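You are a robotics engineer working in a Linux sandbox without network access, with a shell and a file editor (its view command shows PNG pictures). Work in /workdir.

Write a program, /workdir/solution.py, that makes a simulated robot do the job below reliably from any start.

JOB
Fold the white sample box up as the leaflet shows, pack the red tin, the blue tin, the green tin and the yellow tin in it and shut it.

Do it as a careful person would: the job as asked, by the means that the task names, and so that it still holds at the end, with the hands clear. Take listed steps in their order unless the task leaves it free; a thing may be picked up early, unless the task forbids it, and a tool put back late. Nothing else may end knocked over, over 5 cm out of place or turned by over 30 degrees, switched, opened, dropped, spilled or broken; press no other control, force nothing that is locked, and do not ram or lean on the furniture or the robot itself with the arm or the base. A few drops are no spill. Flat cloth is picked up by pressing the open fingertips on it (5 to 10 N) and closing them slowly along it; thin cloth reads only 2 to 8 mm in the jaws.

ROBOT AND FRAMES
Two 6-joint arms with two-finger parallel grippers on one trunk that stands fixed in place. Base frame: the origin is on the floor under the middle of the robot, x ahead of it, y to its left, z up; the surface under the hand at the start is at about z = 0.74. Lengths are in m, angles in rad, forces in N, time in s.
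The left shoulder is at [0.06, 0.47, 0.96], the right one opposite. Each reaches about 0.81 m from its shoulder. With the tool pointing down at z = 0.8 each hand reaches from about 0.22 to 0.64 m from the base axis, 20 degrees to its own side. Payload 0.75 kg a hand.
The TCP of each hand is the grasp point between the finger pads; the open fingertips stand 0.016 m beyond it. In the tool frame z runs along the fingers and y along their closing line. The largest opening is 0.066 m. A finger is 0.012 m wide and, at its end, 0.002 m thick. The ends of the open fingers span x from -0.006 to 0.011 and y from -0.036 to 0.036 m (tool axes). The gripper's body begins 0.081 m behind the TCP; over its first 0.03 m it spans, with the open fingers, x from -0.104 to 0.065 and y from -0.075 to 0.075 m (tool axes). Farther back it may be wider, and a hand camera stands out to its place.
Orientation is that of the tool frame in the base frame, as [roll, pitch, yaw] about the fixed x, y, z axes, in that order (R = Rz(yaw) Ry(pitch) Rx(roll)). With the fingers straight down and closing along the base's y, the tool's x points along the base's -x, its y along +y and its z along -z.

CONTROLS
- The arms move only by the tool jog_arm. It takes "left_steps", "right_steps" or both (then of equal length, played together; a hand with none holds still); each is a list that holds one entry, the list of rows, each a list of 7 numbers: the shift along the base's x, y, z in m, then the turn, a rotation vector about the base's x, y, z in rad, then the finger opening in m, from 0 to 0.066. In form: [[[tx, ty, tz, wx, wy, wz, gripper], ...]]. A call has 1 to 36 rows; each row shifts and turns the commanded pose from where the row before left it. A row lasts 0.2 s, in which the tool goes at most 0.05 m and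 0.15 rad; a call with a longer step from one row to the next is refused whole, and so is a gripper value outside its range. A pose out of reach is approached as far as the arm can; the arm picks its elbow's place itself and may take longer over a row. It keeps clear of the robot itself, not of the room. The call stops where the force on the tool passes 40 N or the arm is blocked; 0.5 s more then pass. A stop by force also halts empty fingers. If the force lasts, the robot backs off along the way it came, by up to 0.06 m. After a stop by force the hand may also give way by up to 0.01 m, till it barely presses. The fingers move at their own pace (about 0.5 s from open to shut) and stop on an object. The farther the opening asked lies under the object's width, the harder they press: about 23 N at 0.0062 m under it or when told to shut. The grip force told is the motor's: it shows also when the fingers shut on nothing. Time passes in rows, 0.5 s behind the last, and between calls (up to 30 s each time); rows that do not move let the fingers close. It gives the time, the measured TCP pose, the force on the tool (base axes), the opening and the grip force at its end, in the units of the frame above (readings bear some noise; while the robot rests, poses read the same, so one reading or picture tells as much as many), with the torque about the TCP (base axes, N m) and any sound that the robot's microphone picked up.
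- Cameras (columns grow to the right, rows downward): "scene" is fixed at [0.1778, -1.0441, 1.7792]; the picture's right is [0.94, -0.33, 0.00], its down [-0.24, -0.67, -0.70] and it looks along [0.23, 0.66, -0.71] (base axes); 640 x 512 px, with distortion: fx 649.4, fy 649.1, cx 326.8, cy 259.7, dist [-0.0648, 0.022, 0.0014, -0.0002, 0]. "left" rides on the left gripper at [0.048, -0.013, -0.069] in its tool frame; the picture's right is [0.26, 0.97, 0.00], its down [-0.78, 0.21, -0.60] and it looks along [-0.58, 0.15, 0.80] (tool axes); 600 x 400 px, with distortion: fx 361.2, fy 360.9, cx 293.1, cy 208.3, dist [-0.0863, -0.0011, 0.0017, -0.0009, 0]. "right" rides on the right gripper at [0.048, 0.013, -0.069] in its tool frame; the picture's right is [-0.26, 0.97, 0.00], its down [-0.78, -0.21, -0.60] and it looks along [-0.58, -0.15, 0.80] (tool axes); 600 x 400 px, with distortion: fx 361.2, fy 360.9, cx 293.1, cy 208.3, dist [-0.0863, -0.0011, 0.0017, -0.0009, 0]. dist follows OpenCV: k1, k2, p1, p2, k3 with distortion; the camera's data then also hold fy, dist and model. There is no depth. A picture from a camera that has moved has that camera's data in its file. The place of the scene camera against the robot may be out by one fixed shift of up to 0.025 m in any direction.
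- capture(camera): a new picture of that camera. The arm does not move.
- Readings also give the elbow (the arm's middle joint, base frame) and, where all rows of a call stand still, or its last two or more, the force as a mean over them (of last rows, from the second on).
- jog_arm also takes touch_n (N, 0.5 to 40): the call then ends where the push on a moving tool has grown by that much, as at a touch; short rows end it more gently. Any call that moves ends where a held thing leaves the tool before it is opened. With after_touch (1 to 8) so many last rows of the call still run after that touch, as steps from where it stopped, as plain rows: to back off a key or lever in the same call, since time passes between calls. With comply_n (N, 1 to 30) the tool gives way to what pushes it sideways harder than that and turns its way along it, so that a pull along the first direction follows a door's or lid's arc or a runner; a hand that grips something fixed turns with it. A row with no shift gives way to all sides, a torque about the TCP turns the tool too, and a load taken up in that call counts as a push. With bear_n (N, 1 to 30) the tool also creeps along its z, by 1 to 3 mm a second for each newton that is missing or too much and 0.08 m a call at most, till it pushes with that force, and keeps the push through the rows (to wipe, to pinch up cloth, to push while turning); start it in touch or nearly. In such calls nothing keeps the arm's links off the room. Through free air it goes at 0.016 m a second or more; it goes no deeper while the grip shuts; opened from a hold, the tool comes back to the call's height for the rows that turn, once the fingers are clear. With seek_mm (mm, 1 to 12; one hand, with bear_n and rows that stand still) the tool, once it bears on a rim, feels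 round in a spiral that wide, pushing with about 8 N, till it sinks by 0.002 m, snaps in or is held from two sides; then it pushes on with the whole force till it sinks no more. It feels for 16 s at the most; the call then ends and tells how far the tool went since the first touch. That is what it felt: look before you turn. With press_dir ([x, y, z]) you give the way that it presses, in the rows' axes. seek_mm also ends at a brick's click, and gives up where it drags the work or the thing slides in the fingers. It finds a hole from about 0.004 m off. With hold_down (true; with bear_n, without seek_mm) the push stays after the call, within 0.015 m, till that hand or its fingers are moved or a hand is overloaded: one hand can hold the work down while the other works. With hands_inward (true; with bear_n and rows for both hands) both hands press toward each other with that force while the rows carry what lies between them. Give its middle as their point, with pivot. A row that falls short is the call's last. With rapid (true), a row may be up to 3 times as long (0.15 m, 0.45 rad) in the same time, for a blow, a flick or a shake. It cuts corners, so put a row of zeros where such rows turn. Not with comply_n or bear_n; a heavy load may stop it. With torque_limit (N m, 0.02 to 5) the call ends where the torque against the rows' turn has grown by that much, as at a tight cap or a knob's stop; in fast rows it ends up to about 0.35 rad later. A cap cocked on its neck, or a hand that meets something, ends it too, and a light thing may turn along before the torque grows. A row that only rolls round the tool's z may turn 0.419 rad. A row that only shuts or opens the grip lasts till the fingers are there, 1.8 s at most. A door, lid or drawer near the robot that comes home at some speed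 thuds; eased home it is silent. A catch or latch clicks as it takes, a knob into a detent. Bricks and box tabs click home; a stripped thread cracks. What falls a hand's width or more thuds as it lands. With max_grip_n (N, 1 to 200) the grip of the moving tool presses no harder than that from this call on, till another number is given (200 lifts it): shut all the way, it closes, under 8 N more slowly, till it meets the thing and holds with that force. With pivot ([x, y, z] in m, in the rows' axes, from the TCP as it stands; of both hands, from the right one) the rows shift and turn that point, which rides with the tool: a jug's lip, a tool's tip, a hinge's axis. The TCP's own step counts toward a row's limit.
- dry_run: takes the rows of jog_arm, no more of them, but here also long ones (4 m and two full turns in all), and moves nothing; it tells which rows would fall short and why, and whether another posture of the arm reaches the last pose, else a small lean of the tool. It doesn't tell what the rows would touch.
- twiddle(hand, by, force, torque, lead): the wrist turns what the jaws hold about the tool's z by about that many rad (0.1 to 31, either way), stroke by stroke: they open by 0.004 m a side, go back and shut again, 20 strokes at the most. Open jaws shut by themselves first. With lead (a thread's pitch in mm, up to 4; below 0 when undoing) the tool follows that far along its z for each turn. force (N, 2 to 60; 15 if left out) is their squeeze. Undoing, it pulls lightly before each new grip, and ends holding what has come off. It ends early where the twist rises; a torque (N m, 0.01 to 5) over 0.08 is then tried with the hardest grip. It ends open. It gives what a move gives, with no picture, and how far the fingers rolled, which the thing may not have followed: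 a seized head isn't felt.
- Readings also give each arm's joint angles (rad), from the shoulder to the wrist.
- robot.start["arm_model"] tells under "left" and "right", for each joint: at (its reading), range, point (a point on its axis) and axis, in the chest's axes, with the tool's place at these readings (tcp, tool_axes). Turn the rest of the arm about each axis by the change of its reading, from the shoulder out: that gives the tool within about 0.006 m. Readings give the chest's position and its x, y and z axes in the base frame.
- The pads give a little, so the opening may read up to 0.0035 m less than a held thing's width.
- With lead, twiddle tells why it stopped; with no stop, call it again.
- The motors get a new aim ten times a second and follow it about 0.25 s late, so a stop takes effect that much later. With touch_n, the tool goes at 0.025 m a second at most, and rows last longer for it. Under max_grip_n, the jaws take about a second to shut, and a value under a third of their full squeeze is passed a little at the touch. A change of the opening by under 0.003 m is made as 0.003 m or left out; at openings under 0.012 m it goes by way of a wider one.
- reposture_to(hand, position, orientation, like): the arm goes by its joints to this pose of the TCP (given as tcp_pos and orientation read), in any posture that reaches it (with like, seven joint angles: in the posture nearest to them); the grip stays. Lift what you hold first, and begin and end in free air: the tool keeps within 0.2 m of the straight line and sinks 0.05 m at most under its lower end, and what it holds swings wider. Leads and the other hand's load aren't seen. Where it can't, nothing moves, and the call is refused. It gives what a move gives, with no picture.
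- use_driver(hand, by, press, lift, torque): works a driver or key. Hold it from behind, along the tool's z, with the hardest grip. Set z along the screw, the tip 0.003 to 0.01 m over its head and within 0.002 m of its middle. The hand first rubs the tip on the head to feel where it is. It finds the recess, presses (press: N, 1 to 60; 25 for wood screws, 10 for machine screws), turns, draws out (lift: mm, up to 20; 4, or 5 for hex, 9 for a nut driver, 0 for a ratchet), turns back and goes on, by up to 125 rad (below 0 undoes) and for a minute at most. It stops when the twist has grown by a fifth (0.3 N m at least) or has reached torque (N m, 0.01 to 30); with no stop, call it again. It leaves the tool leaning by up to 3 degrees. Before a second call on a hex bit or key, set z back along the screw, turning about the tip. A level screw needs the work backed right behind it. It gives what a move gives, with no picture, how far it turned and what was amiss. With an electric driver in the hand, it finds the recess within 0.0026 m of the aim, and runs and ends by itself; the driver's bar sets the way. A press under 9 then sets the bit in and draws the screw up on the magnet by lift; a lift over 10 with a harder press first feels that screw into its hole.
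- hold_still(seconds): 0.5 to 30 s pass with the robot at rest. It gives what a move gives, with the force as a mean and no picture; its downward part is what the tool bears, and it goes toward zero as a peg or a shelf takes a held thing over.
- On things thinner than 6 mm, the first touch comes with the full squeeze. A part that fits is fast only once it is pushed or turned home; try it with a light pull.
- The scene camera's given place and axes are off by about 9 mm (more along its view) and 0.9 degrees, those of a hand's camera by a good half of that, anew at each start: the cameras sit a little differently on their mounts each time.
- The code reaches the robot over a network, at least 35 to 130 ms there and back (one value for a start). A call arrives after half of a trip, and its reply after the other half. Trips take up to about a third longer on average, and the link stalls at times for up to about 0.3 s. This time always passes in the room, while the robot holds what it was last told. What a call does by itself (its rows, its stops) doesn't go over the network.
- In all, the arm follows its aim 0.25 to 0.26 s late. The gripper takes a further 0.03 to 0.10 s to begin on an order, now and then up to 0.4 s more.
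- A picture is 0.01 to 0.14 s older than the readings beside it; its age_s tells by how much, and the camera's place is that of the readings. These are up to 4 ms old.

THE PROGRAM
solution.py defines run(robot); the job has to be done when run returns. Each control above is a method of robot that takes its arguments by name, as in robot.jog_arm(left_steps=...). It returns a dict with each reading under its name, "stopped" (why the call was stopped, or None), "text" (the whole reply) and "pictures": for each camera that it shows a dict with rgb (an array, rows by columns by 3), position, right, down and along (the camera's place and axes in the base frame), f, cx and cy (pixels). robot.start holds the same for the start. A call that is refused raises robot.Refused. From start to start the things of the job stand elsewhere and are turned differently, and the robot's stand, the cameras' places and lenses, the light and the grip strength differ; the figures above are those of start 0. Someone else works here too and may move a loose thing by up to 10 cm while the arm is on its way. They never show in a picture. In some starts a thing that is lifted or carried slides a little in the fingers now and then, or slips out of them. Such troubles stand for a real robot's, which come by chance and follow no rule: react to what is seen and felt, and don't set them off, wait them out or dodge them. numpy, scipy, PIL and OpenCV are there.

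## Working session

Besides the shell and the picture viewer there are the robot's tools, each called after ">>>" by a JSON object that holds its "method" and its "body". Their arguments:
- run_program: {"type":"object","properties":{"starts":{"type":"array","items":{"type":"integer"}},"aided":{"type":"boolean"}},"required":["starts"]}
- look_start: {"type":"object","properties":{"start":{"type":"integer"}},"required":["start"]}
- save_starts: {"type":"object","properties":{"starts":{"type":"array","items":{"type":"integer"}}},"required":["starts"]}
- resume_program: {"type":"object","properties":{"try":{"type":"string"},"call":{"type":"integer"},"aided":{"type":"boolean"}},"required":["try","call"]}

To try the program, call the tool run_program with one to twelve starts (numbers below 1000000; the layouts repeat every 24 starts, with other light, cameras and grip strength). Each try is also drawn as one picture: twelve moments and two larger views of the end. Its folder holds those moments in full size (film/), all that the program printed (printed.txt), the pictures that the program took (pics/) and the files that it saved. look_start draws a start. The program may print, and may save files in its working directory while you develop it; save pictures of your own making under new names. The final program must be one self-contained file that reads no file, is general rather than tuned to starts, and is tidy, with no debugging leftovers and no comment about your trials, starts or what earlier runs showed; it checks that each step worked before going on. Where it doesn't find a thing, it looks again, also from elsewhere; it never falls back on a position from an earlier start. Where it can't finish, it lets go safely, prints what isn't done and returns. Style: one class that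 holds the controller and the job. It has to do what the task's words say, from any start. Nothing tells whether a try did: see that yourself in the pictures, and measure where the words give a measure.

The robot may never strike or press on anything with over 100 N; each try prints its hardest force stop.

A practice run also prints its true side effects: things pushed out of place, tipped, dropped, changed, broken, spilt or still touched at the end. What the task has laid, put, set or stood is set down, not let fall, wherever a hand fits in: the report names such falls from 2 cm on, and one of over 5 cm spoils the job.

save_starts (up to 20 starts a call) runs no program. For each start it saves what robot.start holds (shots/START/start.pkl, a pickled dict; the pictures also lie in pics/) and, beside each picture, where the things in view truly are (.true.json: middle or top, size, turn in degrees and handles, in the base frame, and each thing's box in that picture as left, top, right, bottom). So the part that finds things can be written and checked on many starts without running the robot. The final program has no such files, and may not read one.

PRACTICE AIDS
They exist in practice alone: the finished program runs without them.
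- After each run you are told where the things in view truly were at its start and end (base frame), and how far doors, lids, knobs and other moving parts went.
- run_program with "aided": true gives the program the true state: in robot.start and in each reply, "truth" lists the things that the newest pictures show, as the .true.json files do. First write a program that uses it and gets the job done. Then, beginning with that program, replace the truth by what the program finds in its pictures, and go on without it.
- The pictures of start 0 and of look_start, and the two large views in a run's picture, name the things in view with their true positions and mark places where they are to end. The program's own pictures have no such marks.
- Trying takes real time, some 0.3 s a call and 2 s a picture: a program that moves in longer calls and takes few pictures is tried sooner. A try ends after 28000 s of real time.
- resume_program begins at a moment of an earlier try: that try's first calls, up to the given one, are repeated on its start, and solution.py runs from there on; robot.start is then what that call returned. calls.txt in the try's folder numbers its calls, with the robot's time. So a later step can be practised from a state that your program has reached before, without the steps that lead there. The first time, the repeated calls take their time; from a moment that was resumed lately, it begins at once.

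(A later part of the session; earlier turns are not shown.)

>>> {"method": "run_program", "body": {"starts": [0,2,5,13,16,17,22], "aided": true}}

```text
start 0: the program ran to its end; ended at 237 s after 76 calls; force stops 0; side effects: none; picture: runs/048_start0/film.png
truly, at the start (base frame, m): white sample box middle [0.427, 0.019, 0.741], turned 24.0 degrees; red tin middle [0.343, -0.239, 0.754], turned -101.0 degrees; white sample box inside top [0.426, 0.021, 0.743], turned 24.0 degrees; blue tin middle [0.421, -0.238, 0.754], turned -92.0 degrees; green tin middle [0.499, -0.237, 0.754], turned -83.0 degrees; yellow tin middle [0.577, -0.236, 0.754], turned -74.0 degrees; tin carrier middle [0.46, -0.237, 0.743], turned -89.0 degrees; green cloth middle [0.51, -0.464, 0.758], its own corners [[0.488, -0.356, 0.741], [0.493, -0.473, 0.745], [0.501, -0.629, 0.741], [0.6, -0.395, 0.741]], 38% lying open; white sample box left back ear middle [0.285, 0.065, 0.741], turned to 0.0 degrees (shut 90.0, open 0.0); white sample box left side middle [0.326, -0.026, 0.741], turned to 0.0 degrees (shut 90.0, open 0.0); white sample box back wall middle [0.385, 0.112, 0.741], turned to -0.0 degrees (shut 90.0, open 0.0); white sample box inner wall middle [0.487, -0.114, 0.741], turned to -0.0 degrees (shut 90.0, open 0.0); white sample box left lid wing middle [0.252, 0.16, 0.741], turned to 0.0 degrees (shut 90.0, open 0.0); white sample box left front ear middle [0.368, -0.12, 0.741], turned to 0.0 degrees (shut 90.0, open 0.0); white sample box wall top middle [0.478, -0.094, 0.741], turned to -0.0 degrees (shut 90.0, open 0.0); leaflet middle [0.753, -0.414, 0.873], turned -89.0 degrees
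truly, at the end (base frame, m): white sample box middle [0.416, 0.002, 0.742], turned 7.0 degrees; red tin middle [0.343, -0.239, 0.754], turned -101.0 degrees; white sample box inside top [0.416, 0.004, 0.743], turned 7.0 degrees; blue tin middle [0.421, -0.238, 0.754], turned -92.0 degrees; green tin middle [0.499, -0.237, 0.754], turned -83.0 degrees; yellow tin middle [0.577, -0.236, 0.754], turned -74.0 degrees; white sample box lid middle [0.392, 0.198, 0.741], turned to 0.0 degrees (shut 90.0, open 0.0); white sample box back wall middle [0.404, 0.103, 0.742], turned to -0.0 degrees (shut 90.0, open 0.0); white sample box front wall middle [0.429, -0.098, 0.742], turned to 0.0 degrees (shut 90.0, open 0.0); white sample box left side middle [0.306, -0.012, 0.742], turned to 0.0 degrees (shut 90.0, open 0.0); white sample box wall top middle [0.432, -0.121, 0.742], turned to -0.0 degrees (shut 90.0, open 0.0); white sample box left lid wing middle [0.291, 0.188, 0.742], turned to 0.1 degrees (shut 90.0, open 0.0); white sample box left front ear middle [0.319, -0.113, 0.742], turned to 0.0 degrees (shut 90.0, open 0.0); white sample box right lid wing middle [0.492, 0.213, 0.742], turned to 0.1 degrees (shut 90.0, open 0.0); white sample box inner wall middle [0.435, -0.143, 0.742], turned to -0.0 degrees (shut 90.0, open 0.0); white sample box left back ear middle [0.294, 0.088, 0.742], turned to 0.0 degrees (shut 90.0, open 0.0)
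truly, parts that move: white sample box left back ear turns from 90 (shut) to 0 (open) degrees: 0 at the start, 0 to 0 on the way, 0 at the end; white sample box left side turns from 90 (shut) to 0 (open) degrees: 0 at the start, 0 to 0 on the way, 0 at the end; white sample box back wall turns from 90 (shut) to 0 (open) degrees: -0 at the start, -0 to -0 on the way, -0 at the end; white sample box inner wall turns from 90 (shut) to 0 (open) degrees: -0 at the start, -0 to -0 on the way, -0 at the end; white sample box left lid wing turns from 90 (shut) to 0 (open) degrees: 0 at the start, 0 to 0.1 on the way, 0.1 at the end; white sample box left front ear turns from 90 (shut) to 0 (open) degrees: 0 at the start, 0 to 0 on the way, 0 at the end; white sample box wall top turns from 90 (shut) to 0 (open) degrees: -0 at the start, -0 to -0 on the way, -0 at the end; white sample box lid turns from 90 (shut) to 0 (open) degrees: -0 at the start, -0 to -0 on the way, 0 at the end
Traceback (most recent call last): 1701, in run 1706, in exp 1697, in job 890, in bring_blank 987, in place_box
<run_path>.Unfinished: the box could not be slid to where both hands reach it

 0@0 1@35 2@37
76  box [416, 2, 742] y7 t0 
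== end @76 t=237

start 2: the program ran to its end; ended at 1032 s after 343 calls; force stops 3, the hardest at 40 N; side effects: sample box is still touched; picture: runs/048_start2/film.png
truly, at the start (base frame, m): white sample box middle [0.471, -0.059, 0.745], turned -4.0 degrees; red tin middle [0.319, -0.265, 0.754], turned -101.0 degrees; white sample box inside top [0.471, -0.057, 0.747], turned -4.0 degrees; blue tin middle [0.397, -0.264, 0.754], turned -92.0 degrees; green tin middle [0.475, -0.263, 0.754], turned -83.0 degrees; yellow tin middle [0.553, -0.262, 0.754], turned -74.0 degrees; white sample box left back ear middle [0.368, 0.05, 0.743], turned to -0.0 degrees (shut 90.0, open 0.0); white sample box left side middle [0.36, -0.051, 0.742], turned to 0.0 degrees (shut 90.0, open 0.0); white sample box back wall middle [0.479, 0.042, 0.746], turned to -0.6 degrees (shut 90.0, open 0.0); white sample box left lid wing middle [0.385, 0.148, 0.742], turned to 0.1 degrees (shut 90.0, open 0.0); white sample box lid middle [0.486, 0.138, 0.745], turned to 0.0 degrees (shut 90.0, open 0.0); white sample box left front ear middle [0.353, -0.153, 0.742], turned to 0.6 degrees (shut 90.0, open 0.0); tin carrier middle [0.436, -0.264, 0.743], turned -89.0 degrees; green cloth middle [0.46, -0.464, 0.758], its own corners [[0.438, -0.356, 0.741], [0.443, -0.473, 0.745], [0.451, -0.629, 0.741], [0.55, -0.395, 0.741]], 38% lying open; white sample box front wall middle [0.464, -0.16, 0.745], turned to 0.8 degrees (shut 90.0, open 0.0); white sample box wall top middle [0.462, -0.183, 0.746], turned to 0.4 degrees (shut 90.0, open 0.0)
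truly, at the end (base frame, m): white sample box middle [0.428, -0.007, 0.741], turned 8.0 degrees; red tin middle [0.319, -0.265, 0.754], turned -101.0 degrees; white sample box inside top [0.428, -0.005, 0.743], turned 8.0 degrees; blue tin middle [0.397, -0.264, 0.754], turned -92.0 degrees; green tin middle [0.475, -0.263, 0.754], turned -83.0 degrees; yellow tin middle [0.553, -0.262, 0.754], turned -74.0 degrees; white sample box front wall middle [0.441, -0.107, 0.742], turned to 0.5 degrees (shut 90.0, open 0.0); white sample box wall top middle [0.444, -0.13, 0.742], turned to 0.4 degrees (shut 90.0, open 0.0); white sample box left side middle [0.318, -0.021, 0.742], turned to 1.5 degrees (shut 90.0, open 0.0); white sample box inner wall middle [0.447, -0.152, 0.742], turned to 0.5 degrees (shut 90.0, open 0.0); white sample box left front ear middle [0.331, -0.123, 0.742], turned to 0.8 degrees (shut 90.0, open 0.0); white sample box right side middle [0.538, 0.008, 0.745], turned to 9.1 degrees (shut 90.0, open 0.0); white sample box back wall middle [0.415, 0.094, 0.741], turned to -0.0 degrees (shut 90.0, open 0.0); white sample box right front ear middle [0.551, -0.094, 0.745], turned to 0.5 degrees (shut 90.0, open 0.0); white sample box left back ear middle [0.305, 0.078, 0.742], turned to 0.9 degrees (shut 90.0, open 0.0); white sample box right back ear middle [0.524, 0.107, 0.745], turned to -0.1 degrees (shut 90.0, open 0.0)
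truly, parts that move: white sample box left back ear turns from 90 (shut) to 0 (open) degrees: -0 at the start, -0.1 to 1.2 on the way, 0.9 at the end; white sample box left side turns from 90 (shut) to 0 (open) degrees: 0 at the start, 0 to 1.5 on the way, 1.5 at the end; white sample box back wall turns from 90 (shut) to 0 (open) degrees: -0.6 at the start, -4.1 to 0 on the way, -0 at the end; white sample box left lid wing turns from 90 (shut) to 0 (open) degrees: 0.1 at the start, 0.1 to 1.5 on the way, 1.4 at the end; white sample box lid turns from 90 (shut) to 0 (open) degrees: 0 at the start, -1 to 3.3 on the way, 1.2 at the end; white sample box left front ear turns from 90 (shut) to 0 (open) degrees: 0.6 at the start, 0.5 to 2.5 on the way, 0.8 at the end; white sample box front wall turns from 90 (shut) to 0 (open) degrees: 0.8 at the start, 0.4 to 2.7 on the way, 0.5 at the end; white sample box wall top turns from 90 (shut) to 0 (open) degrees: 0.4 at the start, 0.4 to 1.3 on the way, 0.4 at the end
107 STOP row 15 (left hand): the force on the tool passed 
209 STOP row 19 (right hand): the force on the tool passed
255 STOP row 3 (left hand): the force on the tool passed i
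Traceback (most recent call last): 1701, in run 1706, in exp 1697, in job 1115, in lift_side 1049, in achieve
<run_path>.Unfinished: the left side does not come off the table

 0@0 1@64 2@66 3@199 4@296
343  box [428, -7, 741] y8 t0 sL=2 wL?=1 lid?=1 wR?=1 sR=9
== end @343 t=1032

start 5: the program ran to its end; ended at 83 s after 33 calls; force stops 0; side effects: none; picture: runs/048_start5/film.png
truly, at the start (base frame, m): white sample box middle [0.45, 0.019, 0.743], turned 19.0 degrees; red tin middle [0.548, -0.272, 0.754], turned 67.0 degrees; white sample box inside top [0.449, 0.021, 0.744], turned 19.0 degrees; blue tin middle [0.471, -0.258, 0.754], turned 76.0 degrees; green tin middle [0.394, -0.244, 0.754], turned 85.0 degrees; white sample box left back ear middle [0.312, 0.077, 0.742], turned to 0.2 degrees (shut 90.0, open 0.0); white sample box left side middle [0.345, -0.018, 0.742], turned to 0.0 degrees (shut 90.0, open 0.0); white sample box back wall middle [0.416, 0.115, 0.742], turned to 0.1 degrees (shut 90.0, open 0.0); green cloth middle [0.46, -0.464, 0.758], its own corners [[0.438, -0.356, 0.741], [0.443, -0.473, 0.745], [0.451, -0.629, 0.741], [0.55, -0.396, 0.741]], 38% lying open; tin carrier middle [0.433, -0.251, 0.743], turned 79.0 degrees; white sample box left lid wing middle [0.288, 0.174, 0.742], turned to 0.1 degrees (shut 90.0, open 0.0); white sample box left front ear middle [0.379, -0.114, 0.743], turned to -0.0 degrees (shut 90.0, open 0.0); white sample box lid middle [0.384, 0.205, 0.742], turned to 0.2 degrees (shut 90.0, open 0.0); white sample box front wall middle [0.483, -0.077, 0.743], turned to -0.1 degrees (shut 90.0, open 0.0); white sample box wall top middle [0.491, -0.098, 0.743], turned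 to -0.0 degrees (shut 90.0, open 0.0); white sample box right back ear middle [0.521, 0.15, 0.743], turned to -0.0 degrees (shut 90.0, open 0.0)
truly, at the end (base frame, m): white sample box middle [0.45, 0.019, 0.743], turned 19.0 degrees; red tin middle [0.548, -0.272, 0.754], turned 67.0 degrees; white sample box inside top [0.449, 0.021, 0.744], turned 19.0 degrees; blue tin middle [0.471, -0.258, 0.754], turned 76.0 degrees; green tin middle [0.394, -0.244, 0.754], turned 85.0 degrees; yellow tin middle [0.318, -0.23, 0.754], turned 94.0 degrees; white sample box back wall middle [0.416, 0.115, 0.742], turned to 0.1 degrees (shut 90.0, open 0.0); white sample box left back ear middle [0.312, 0.077, 0.742], turned to 0.2 degrees (shut 90.0, open 0.0); white sample box left side middle [0.345, -0.018, 0.742], turned to 0.0 degrees (shut 90.0, open 0.0); white sample box lid middle [0.384, 0.205, 0.742], turned to 0.2 degrees (shut 90.0, open 0.0); white sample box left lid wing middle [0.288, 0.174, 0.742], turned to 0.1 degrees (shut 90.0, open 0.0); white sample box right back ear middle [0.521, 0.15, 0.743], turned to -0.0 degrees (shut 90.0, open 0.0); white sample box front wall middle [0.483, -0.077, 0.743], turned to -0.1 degrees (shut 90.0, open 0.0); white sample box right side middle [0.555, 0.056, 0.743], turned to 0.1 degrees (shut 90.0, open 0.0); white sample box left front ear middle [0.379, -0.114, 0.743], turned to -0.0 degrees (shut 90.0, open 0.0); white sample box wall top middle [0.491, -0.098, 0.743], turned to -0.0 degrees (shut 90.0, open 0.0)
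truly, parts that move: white sample box left back ear turns from 90 (shut) to 0 (open) degrees: 0.2 at the start, 0.2 to 0.2 on the way, 0.2 at the end; white sample box left side turns from 90 (shut) to 0 (open) degrees: 0 at the start, 0 to 0 on the way, 0 at the end; white sample box back wall turns from 90 (shut) to 0 (open) degrees: 0.1 at the start, 0.1 to 0.1 on the way, 0.1 at the end; white sample box left lid wing turns from 90 (shut) to 0 (open) degrees: 0.1 at the start, 0.1 to 0.1 on the way, 0.1 at the end; white sample box left front ear turns from 90 (shut) to 0 (open) degrees: -0 at the start, -0 to -0 on the way, -0 at the end; white sample box lid turns from 90 (shut) to 0 (open) degrees: 0.2 at the start, 0.2 to 0.2 on the way, 0.2 at the end; white sample box front wall turns from 90 (shut) to 0 (open) degrees: -0.1 at the start, -0.1 to -0.1 on the way, -0.1 at the end; white sample box wall top turns from 90 (shut) to 0 (open) degrees: -0 at the start, -0 to -0 on the way, -0 at the end
Traceback (most recent call last): 1701, in run 1706, in exp 1697, in job 877, in get_ready 867, in survey 1687, in calibrate 757, in calibrate 738, in fit_mount
<run_path>.Unfinished: the right camera does not show its fingers clearly

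 0@0
33  box [450, 19, 743] y19 t0 
== end @33 t=83

start 13: the program ran to its end; ended at 1729 s after 509 calls; force stops 0; side effects: none; picture: runs/048_start13/film.png
truly, at the start (base frame, m): white sample box middle [0.487, -0.006, 0.741], turned -3.0 degrees; red tin middle [0.633, -0.277, 0.754], turned 69.0 degrees; white sample box inside top [0.487, -0.004, 0.743], turned -3.0 degrees; blue tin middle [0.556, -0.265, 0.754], turned 78.0 degrees; green tin middle [0.478, -0.253, 0.754], turned 87.0 degrees; yellow tin middle [0.401, -0.241, 0.754], turned 96.0 degrees; tin carrier middle [0.517, -0.259, 0.743], turned 81.0 degrees; white sample box inner wall middle [0.48, -0.152, 0.741], turned to -0.0 degrees (shut 90.0, open 0.0); white sample box left side middle [0.376, 0.0, 0.741], turned to 0.0 degrees (shut 90.0, open 0.0); white sample box wall top middle [0.481, -0.13, 0.741], turned to -0.0 degrees (shut 90.0, open 0.0); white sample box left back ear middle [0.381, 0.1, 0.741], turned to 0.0 degrees (shut 90.0, open 0.0); white sample box left front ear middle [0.371, -0.103, 0.741], turned to -0.0 degrees (shut 90.0, open 0.0); white sample box front wall middle [0.482, -0.107, 0.741], turned to -0.0 degrees (shut 90.0, open 0.0); green cloth middle [0.56, -0.464, 0.758], its own corners [[0.538, -0.356, 0.741], [0.543, -0.473, 0.745], [0.551, -0.629, 0.741], [0.65, -0.396, 0.741]], 38% lying open; white sample box left lid wing middle [0.395, 0.199, 0.741], turned to 0.0 degrees (shut 90.0, open 0.0); white sample box back wall middle [0.492, 0.095, 0.741], turned to -0.0 degrees (shut 90.0, open 0.0)
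truly, at the end (base frame, m): white sample box middle [0.386, -0.001, 0.741], turned 2.0 degrees; white sample box inside top [0.386, 0.0, 0.743], turned 2.0 degrees; tin carrier middle [0.517, -0.259, 0.743], turned 81.0 degrees; green cloth middle [0.56, -0.464, 0.758], its own corners [[0.538, -0.356, 0.741], [0.543, -0.473, 0.745], [0.551, -0.629, 0.741], [0.65, -0.396, 0.741]], 38% lying open; folded blue t-shirt middle [0.587, 0.472, 0.769], turned -89.0 degrees; folded blue t-shirt middle [0.592, 0.477, 0.749], turned -91.0 degrees; white sample box wall top middle [0.39, -0.08, 0.781], turned to 80.7 degrees (shut 90.0, open 0.0); white sample box front wall middle [0.39, -0.083, 0.761], turned to 89.3 degrees (shut 90.0, open 0.0); white sample box back wall middle [0.383, 0.081, 0.761], turned to 86.9 degrees (shut 90.0, open 0.0); white sample box inner wall middle [0.389, -0.076, 0.762], turned to 98.1 degrees (shut 90.0, open 0.0); white sample box left back ear middle [0.314, 0.074, 0.761], turned to 89.3 degrees (shut 90.0, open 0.0); white sample box lid flap middle [0.389, -0.071, 0.762], turned to 85.0 degrees (shut 90.0, open 0.0)
truly, parts that move: white sample box inner wall turns from 90 (shut) to 0 (open) degrees: -0 at the start, -0 to 109.9 on the way, 98.1 at the end; white sample box left side turns from 90 (shut) to 0 (open) degrees: 0 at the start, 0 to 160.1 on the way, 90 at the end; white sample box wall top turns from 90 (shut) to 0 (open) degrees: -0 at the start, -0 to 97.5 on the way, 80.7 at the end; white sample box left back ear turns from 90 (shut) to 0 (open) degrees: 0 at the start, -77.2 to 148.6 on the way, 89.3 at the end; white sample box left front ear turns from 90 (shut) to 0 (open) degrees: -0 at the start, -77.2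 to 148.2 on the way, 89.5 at the end; white sample box front wall turns from 90 (shut) to 0 (open) degrees: -0 at the start, -0.1 to 90.4 on the way, 89.3 at the end; white sample box left lid wing turns from 90 (shut) to 0 (open) degrees: 0 at the start, 0 to 172 on the way, 92.3 at the end; white sample box back wall turns from 90 (shut) to 0 (open) degrees: -0 at the start, -0 to 90.6 on the way, 86.9 at the end
284 heard click, click
 0@0 1@34 2@38 3@98 4@114 5@130 6@157 7@175 8@200 9@210 10@228 11@238 12@291 13@335 14@376 15@397 16@409 17@412 18@432 19@451 20@469 21@486 22@508
509  box [386, -1, 741] y2 t0 inner=98 sL?=90 rim=81 beL=89 feL=90 front=89 wL?=92 back=87 flap?=85 lid?=94 beR?=89 wR?=101 sR?=90 feR?=90
== end @509 t=1729

start 16: the program ran to its end; ended at 662 s after 212 calls; force stops 0; side effects: sample box is still touched; picture: runs/048_start16/film.png
truly, at the start (base frame, m): white sample box middle [0.406, 0.062, 0.742], turned -45.0 degrees; red tin middle [0.302, -0.256, 0.754], turned -100.0 degrees; white sample box inside top [0.407, 0.063, 0.744], turned -45.0 degrees; blue tin middle [0.38, -0.253, 0.754], turned -91.0 degrees; green tin middle [0.457, -0.25, 0.754], turned -82.0 degrees; yellow tin middle [0.535, -0.247, 0.754], turned -73.0 degrees; white sample box front wall middle [0.333, -0.009, 0.742], turned to -0.0 degrees (shut 90.0, open 0.0); white sample box wall top middle [0.317, -0.025, 0.742], turned to 0.0 degrees (shut 90.0, open 0.0); white sample box inner wall middle [0.301, -0.041, 0.742], turned to 0.0 degrees (shut 90.0, open 0.0); white sample box left front ear middle [0.255, 0.069, 0.742], turned to 0.1 degrees (shut 90.0, open 0.0); white sample box left side middle [0.328, 0.141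, 0.742], turned to 0.0 degrees (shut 90.0, open 0.0); white sample box right front ear middle [0.41, -0.089, 0.742], turned to -0.0 degrees (shut 90.0, open 0.0); white sample box right side middle [0.483, -0.018, 0.743], turned to -0.0 degrees (shut 90.0, open 0.0); white sample box back wall middle [0.478, 0.133, 0.742], turned to 0.1 degrees (shut 90.0, open 0.0); white sample box left back ear middle [0.4, 0.211, 0.742], turned to -0.0 degrees (shut 90.0, open 0.0); tin carrier middle [0.418, -0.251, 0.743], turned -88.0 degrees
truly, at the end (base frame, m): white sample box middle [0.401, -0.006, 0.741], turned 4.0 degrees; red tin middle [0.302, -0.256, 0.754], turned -100.0 degrees; white sample box inside top [0.401, -0.004, 0.743], turned 4.0 degrees; blue tin middle [0.38, -0.253, 0.754], turned -91.0 degrees; green tin middle [0.457, -0.25, 0.754], turned -82.0 degrees; yellow tin middle [0.535, -0.247, 0.754], turned -73.0 degrees; white sample box front wall middle [0.408, -0.107, 0.742], turned to 0.1 degrees (shut 90.0, open 0.0); white sample box wall top middle [0.409, -0.13, 0.742], turned to 0.0 degrees (shut 90.0, open 0.0); white sample box inner wall middle [0.411, -0.152, 0.742], turned to -0.0 degrees (shut 90.0, open 0.0); white sample box right side middle [0.511, 0.001, 0.747], turned to 15.4 degrees (shut 90.0, open 0.0); white sample box left side middle [0.29, -0.013, 0.742], turned to 0.0 degrees (shut 90.0, open 0.0); white sample box right front ear middle [0.518, -0.101, 0.747], turned to 0.0 degrees (shut 90.0, open 0.0); white sample box left front ear middle [0.297, -0.115, 0.742], turned to 0.1 degrees (shut 90.0, open 0.0); white sample box back wall middle [0.395, 0.095, 0.741], turned to 0.0 degrees (shut 90.0, open 0.0); white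 sample box right back ear middle [0.505, 0.101, 0.747], turned to 0.0 degrees (shut 90.0, open 0.0); white sample box left back ear middle [0.284, 0.087, 0.742], turned to 0.1 degrees (shut 90.0, open 0.0)
truly, parts that move: white sample box front wall turns from 90 (shut) to 0 (open) degrees: -0 at the start, -0 to 0.1 on the way, 0.1 at the end; white sample box wall top turns from 90 (shut) to 0 (open) degrees: 0 at the start, 0 to 0 on the way, 0 at the end; white sample box inner wall turns from 90 (shut) to 0 (open) degrees: 0 at the start, 0 to 0 on the way, -0 at the end; white sample box left front ear turns from 90 (shut) to 0 (open) degrees: 0.1 at the start, 0.1 to 0.1 on the way, 0.1 at the end; white sample box left side turns from 90 (shut) to 0 (open) degrees: 0 at the start, 0 to 0.1 on the way, 0 at the end; white sample box right front ear turns from 90 (shut) to 0 (open) degrees: -0 at the start, -0 to 0.1 on the way, 0 at the end; white sample box right side turns from 90 (shut) to 0 (open) degrees: -0 at the start, -0 to 15.4 on the way, 15.4 at the end; white sample box back wall turns from 90 (shut) to 0 (open) degrees: 0.1 at the start, -0 to 0.1 on the way, 0 at the end
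Traceback (most recent call last): 1701, in run 1706, in exp 1697, in job 1115, in lift_side 1049, in achieve
<run_path>.Unfinished: the left side does not come off the table

 0@0 1@31 2@33 3@113 4@149
212  box [401, -6, 741] y4 t0 sR=15 wR?=1
== end @212 t=662

start 17: the program ran to its end; ended at 1895 s after 579 calls; force stops 4, the hardest at 40 N; side effects: none; picture: runs/048_start17/film.png
truly, at the start (base frame, m): white sample box middle [0.428, 0.016, 0.741], turned -15.0 degrees; red tin middle [0.389, -0.212, 0.754], turned -105.0 degrees; white sample box inside top [0.428, 0.017, 0.743], turned -15.0 degrees; blue tin middle [0.467, -0.217, 0.754], turned -96.0 degrees; green tin middle [0.545, -0.221, 0.754], turned -87.0 degrees; yellow tin middle [0.623, -0.226, 0.754], turned -78.0 degrees; white sample box left side middle [0.32, 0.044, 0.741], turned to 0.0 degrees (shut 90.0, open 0.0); white sample box left back ear middle [0.346, 0.141, 0.741], turned to 0.0 degrees (shut 90.0, open 0.0); white sample box back wall middle [0.454, 0.114, 0.741], turned to -0.0 degrees (shut 90.0, open 0.0); white sample box left front ear middle [0.294, -0.055, 0.741], turned to 0.0 degrees (shut 90.0, open 0.0); white sample box front wall middle [0.402, -0.082, 0.741], turned to -0.0 degrees (shut 90.0, open 0.0); white sample box left lid wing middle [0.381, 0.235, 0.741], turned to 0.0 degrees (shut 90.0, open 0.0); white sample box wall top middle [0.396, -0.104, 0.741], turned to -0.0 degrees (shut 90.0, open 0.0); white sample box lid middle [0.478, 0.207, 0.741], turned to -0.0 degrees (shut 90.0, open 0.0); white sample box inner wall middle [0.39, -0.126, 0.741], turned to 0.0 degrees (shut 90.0, open 0.0); white sample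 box right side middle [0.535, -0.013, 0.741], turned to 0.0 degrees (shut 90.0, open 0.0)
truly, at the end (base frame, m): white sample box middle [0.392, 0.003, 0.741], turned 2.0 degrees; white sample box inside top [0.392, 0.004, 0.743], turned 2.0 degrees; green cloth middle [0.51, -0.414, 0.758], its own corners [[0.488, -0.306, 0.741], [0.493, -0.423, 0.745], [0.501, -0.579, 0.741], [0.6, -0.346, 0.741]], 38% lying open; folded blue t-shirt middle [0.537, 0.522, 0.769], turned -89.0 degrees; tin carrier middle [0.506, -0.219, 0.743], turned -93.0 degrees; folded blue t-shirt middle [0.542, 0.527, 0.749], turned -91.0 degrees; white sample box wall top middle [0.394, -0.076, 0.781], turned to 81.1 degrees (shut 90.0, open 0.0); white sample box back wall middle [0.389, 0.085, 0.761], turned to 87.4 degrees (shut 90.0, open 0.0); white sample box left back ear middle [0.32, 0.079, 0.761], turned to 89.8 degrees (shut 90.0, open 0.0); white sample box front wall middle [0.395, -0.079, 0.761], turned to 89.3 degrees (shut 90.0, open 0.0); white sample box inner wall middle [0.394, -0.072, 0.762], turned to 97.7 degrees (shut 90.0, open 0.0); white sample box lid flap middle [0.394, -0.068, 0.759], turned to 84.6 degrees (shut 90.0, open 0.0)
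truly, parts that move: white sample box left side turns from 90 (shut) to 0 (open) degrees: 0 at the start, 0 to 147.3 on the way, 89.4 at the end; white sample box left back ear turns from 90 (shut) to 0 (open) degrees: 0 at the start, -32.6 to 148.6 on the way, 89.8 at the end; white sample box back wall turns from 90 (shut) to 0 (open) degrees: -0 at the start, -0 to 90.7 on the way, 87.4 at the end; white sample box left front ear turns from 90 (shut) to 0 (open) degrees: 0 at the start, -32.7 to 148.9 on the way, 89.5 at the end; white sample box front wall turns from 90 (shut) to 0 (open) degrees: -0 at the start, -0.1 to 90.6 on the way, 89.3 at the end; white sample box left lid wing turns from 90 (shut) to 0 (open) degrees: 0 at the start, 0 to 172 on the way, 95.9 at the end; white sample box wall top turns from 90 (shut) to 0 (open) degrees: -0 at the start, -0 to 97.9 on the way, 81.1 at the end; white sample box lid turns from 90 (shut) to 0 (open) degrees: -0 at the start, -0.1 to 95 on the way, 95 at the end
115 STOP row 21 (right hand): the force on the tool passed
189 STOP row 22 (right hand): the force on the tool passed
213 STOP row 21 (right hand): the force on the tool passed
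237 STOP row 20 (right hand): the force on the tool passed
358 heard click, click
 0@0 1@31 2@37 3@103 4@136 5@147 6@176 7@258 8@276 9@286 10@312 11@322 12@365 13@409 14@441 15@470 16@482 17@485 18@503 19@520 20@538 21@556 22@578
579  box [392, 3, 741] y2 t0 sL?=89 beL=90 back=87 feL=90 front=89 wL?=96 rim=81 lid?=95 inner=98 sR?=90 flap?=85 beR?=89 feR?=90 wR?=91
== end @579 t=1895

start 22: the program ran to its end; ended at 228 s after 71 calls; force stops 0; side effects: none; picture: runs/048_start22/film.png
truly, at the start (base frame, m): white sample box middle [0.439, 0.02, 0.745], turned -29.0 degrees; red tin middle [0.296, -0.242, 0.754], turned -108.0 degrees; white sample box inside top [0.44, 0.021, 0.746], turned -29.0 degrees; blue tin middle [0.373, -0.25, 0.754], turned -99.0 degrees; green tin middle [0.451, -0.259, 0.754], turned -90.0 degrees; yellow tin middle [0.528, -0.267, 0.754], turned -81.0 degrees; green cloth middle [0.46, -0.464, 0.758], its own corners [[0.438, -0.356, 0.741], [0.443, -0.473, 0.745], [0.451, -0.629, 0.741], [0.55, -0.396, 0.741]], 38% lying open; tin carrier middle [0.412, -0.255, 0.743], turned -96.0 degrees; white sample box left front ear middle [0.292, -0.017, 0.742], turned to 0.4 degrees (shut 90.0, open 0.0); white sample box left side middle [0.341, 0.073, 0.743], turned to 0.1 degrees (shut 90.0, open 0.0); white sample box front wall middle [0.39, -0.069, 0.744], turned to 0.1 degrees (shut 90.0, open 0.0); white sample box wall top middle [0.379, -0.089, 0.743], turned to 0.0 degrees (shut 90.0, open 0.0); white sample box inner wall middle [0.368, -0.109, 0.743], turned to 0.0 degrees (shut 90.0, open 0.0); white sample box right front ear middle [0.487, -0.123, 0.746], turned to -0.0 degrees (shut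 90.0, open 0.0); white sample box left back ear middle [0.39, 0.161, 0.744], turned to -0.0 degrees (shut 90.0, open 0.0); white sample box back wall middle [0.488, 0.108, 0.745], turned to -1.2 degrees (shut 90.0, open 0.0)
truly, at the end (base frame, m): white sample box middle [0.399, -0.008, 0.742], turned -10.0 degrees; red tin middle [0.296, -0.242, 0.754], turned -108.0 degrees; white sample box inside top [0.399, -0.006, 0.743], turned -10.0 degrees; blue tin middle [0.373, -0.25, 0.754], turned -99.0 degrees; green tin middle [0.451, -0.259, 0.754], turned -90.0 degrees; yellow tin middle [0.528, -0.267, 0.754], turned -81.0 degrees; white sample box lid middle [0.432, 0.186, 0.742], turned to 0.0 degrees (shut 90.0, open 0.0); white sample box back wall middle [0.416, 0.092, 0.742], turned to -0.0 degrees (shut 90.0, open 0.0); white sample box front wall middle [0.381, -0.108, 0.742], turned to 0.3 degrees (shut 90.0, open 0.0); white sample box left lid wing middle [0.332, 0.206, 0.742], turned to 0.8 degrees (shut 90.0, open 0.0); white sample box left back ear middle [0.307, 0.11, 0.742], turned to -0.0 degrees (shut 90.0, open 0.0); white sample box wall top middle [0.378, -0.131, 0.742], turned to 0.0 degrees (shut 90.0, open 0.0); white sample box left side middle [0.289, 0.011, 0.742], turned to 0.9 degrees (shut 90.0, open 0.0); white sample box inner wall middle [0.374, -0.153, 0.742], turned to 0.0 degrees (shut 90.0, open 0.0); white sample box right side middle [0.508, -0.027, 0.742], turned to 1.8 degrees (shut 90.0, open 0.0); white sample box left front ear middle [0.272, -0.09, 0.742], turned to 0.6 degrees (shut 90.0, open 0.0)
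truly, parts that move: white sample box left front ear turns from 90 (shut) to 0 (open) degrees: 0.4 at the start, 0.4 to 0.6 on the way, 0.6 at the end; white sample box left side turns from 90 (shut) to 0 (open) degrees: 0.1 at the start, 0.1 to 0.9 on the way, 0.9 at the end; white sample box front wall turns from 90 (shut) to 0 (open) degrees: 0.1 at the start, 0.1 to 0.4 on the way, 0.3 at the end; white sample box wall top turns from 90 (shut) to 0 (open) degrees: 0 at the start, 0 to 0 on the way, 0 at the end; white sample box inner wall turns from 90 (shut) to 0 (open) degrees: 0 at the start, 0 to 0 on the way, 0 at the end; white sample box right front ear turns from 90 (shut) to 0 (open) degrees: -0 at the start, -0 to 0.1 on the way, 0.1 at the end; white sample box left back ear turns from 90 (shut) to 0 (open) degrees: -0 at the start, -0 to -0 on the way, -0 at the end; white sample box back wall turns from 90 (shut) to 0 (open) degrees: -1.2 at the start, -1.2 to -0 on the way, -0 at the end
Traceback (most recent call last): 1701, in run 1706, in exp 1697, in job 890, in bring_blank 987, in place_box
<run_path>.Unfinished: the box could not be slid to where both hands reach it

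 0@0 1@33 2@35
71  box [399, -8, 742] y-10 t0 sR=2
== end @71 t=228
```

```bash
cd /workdir && ls && ls dev && wc -l dev/*.py
```

```text
dev
old
pics
runs
shots
solution.py
start0
v
a1.py
a2.py
a3.py
a4.py
a5.py
a6.py
a7.py
a8.py
base.py
build.py
core.py
devtail.py
e1.py
e2.py
e3.py
f.sh
fake.py
fits.pkl
fold.py
job.py
kin.py
lab.py
model.py
n.sh
pack.py
plan.py
see.py
show.py
t1.py
t2.py
vis.py
x1.py
x10.py
x2.py
x3.py
x4.py
x5.py
x6.py
x7.py
x8.py
x9.py
xa.py
xlib.py
    17 dev/a1.py
    21 dev/a2.py
    32 dev/a3.py
    51 dev/a4.py
    28 dev/a5.py
    18 dev/a6.py
    27 dev/a7.py
     9 dev/a8.py
    79 dev/base.py
    12 dev/build.py
   306 dev/core.py
   112 dev/devtail.py
    29 dev/e1.py
    20 dev/e2.py
    30 dev/e3.py
    49 dev/fake.py
   509 dev/fold.py
   112 dev/job.py
    14 dev/kin.py
    29 dev/lab.py
    70 dev/model.py
   190 dev/pack.py
   131 dev/plan.py
   343 dev/see.py
     7 dev/show.py
    27 dev/t1.py
    21 dev/t2.py
    27 dev/vis.py
    12 dev/x1.py
    20 dev/x10.py
    30 dev/x2.py
    15 dev/x3.py
    10 dev/x4.py
     6 dev/x5.py
    17 dev/x6.py
    35 dev/x7.py
    22 dev/x8.py
    20 dev/x9.py
     3 dev/xa.py
   158 dev/xlib.py
  2668 total
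```

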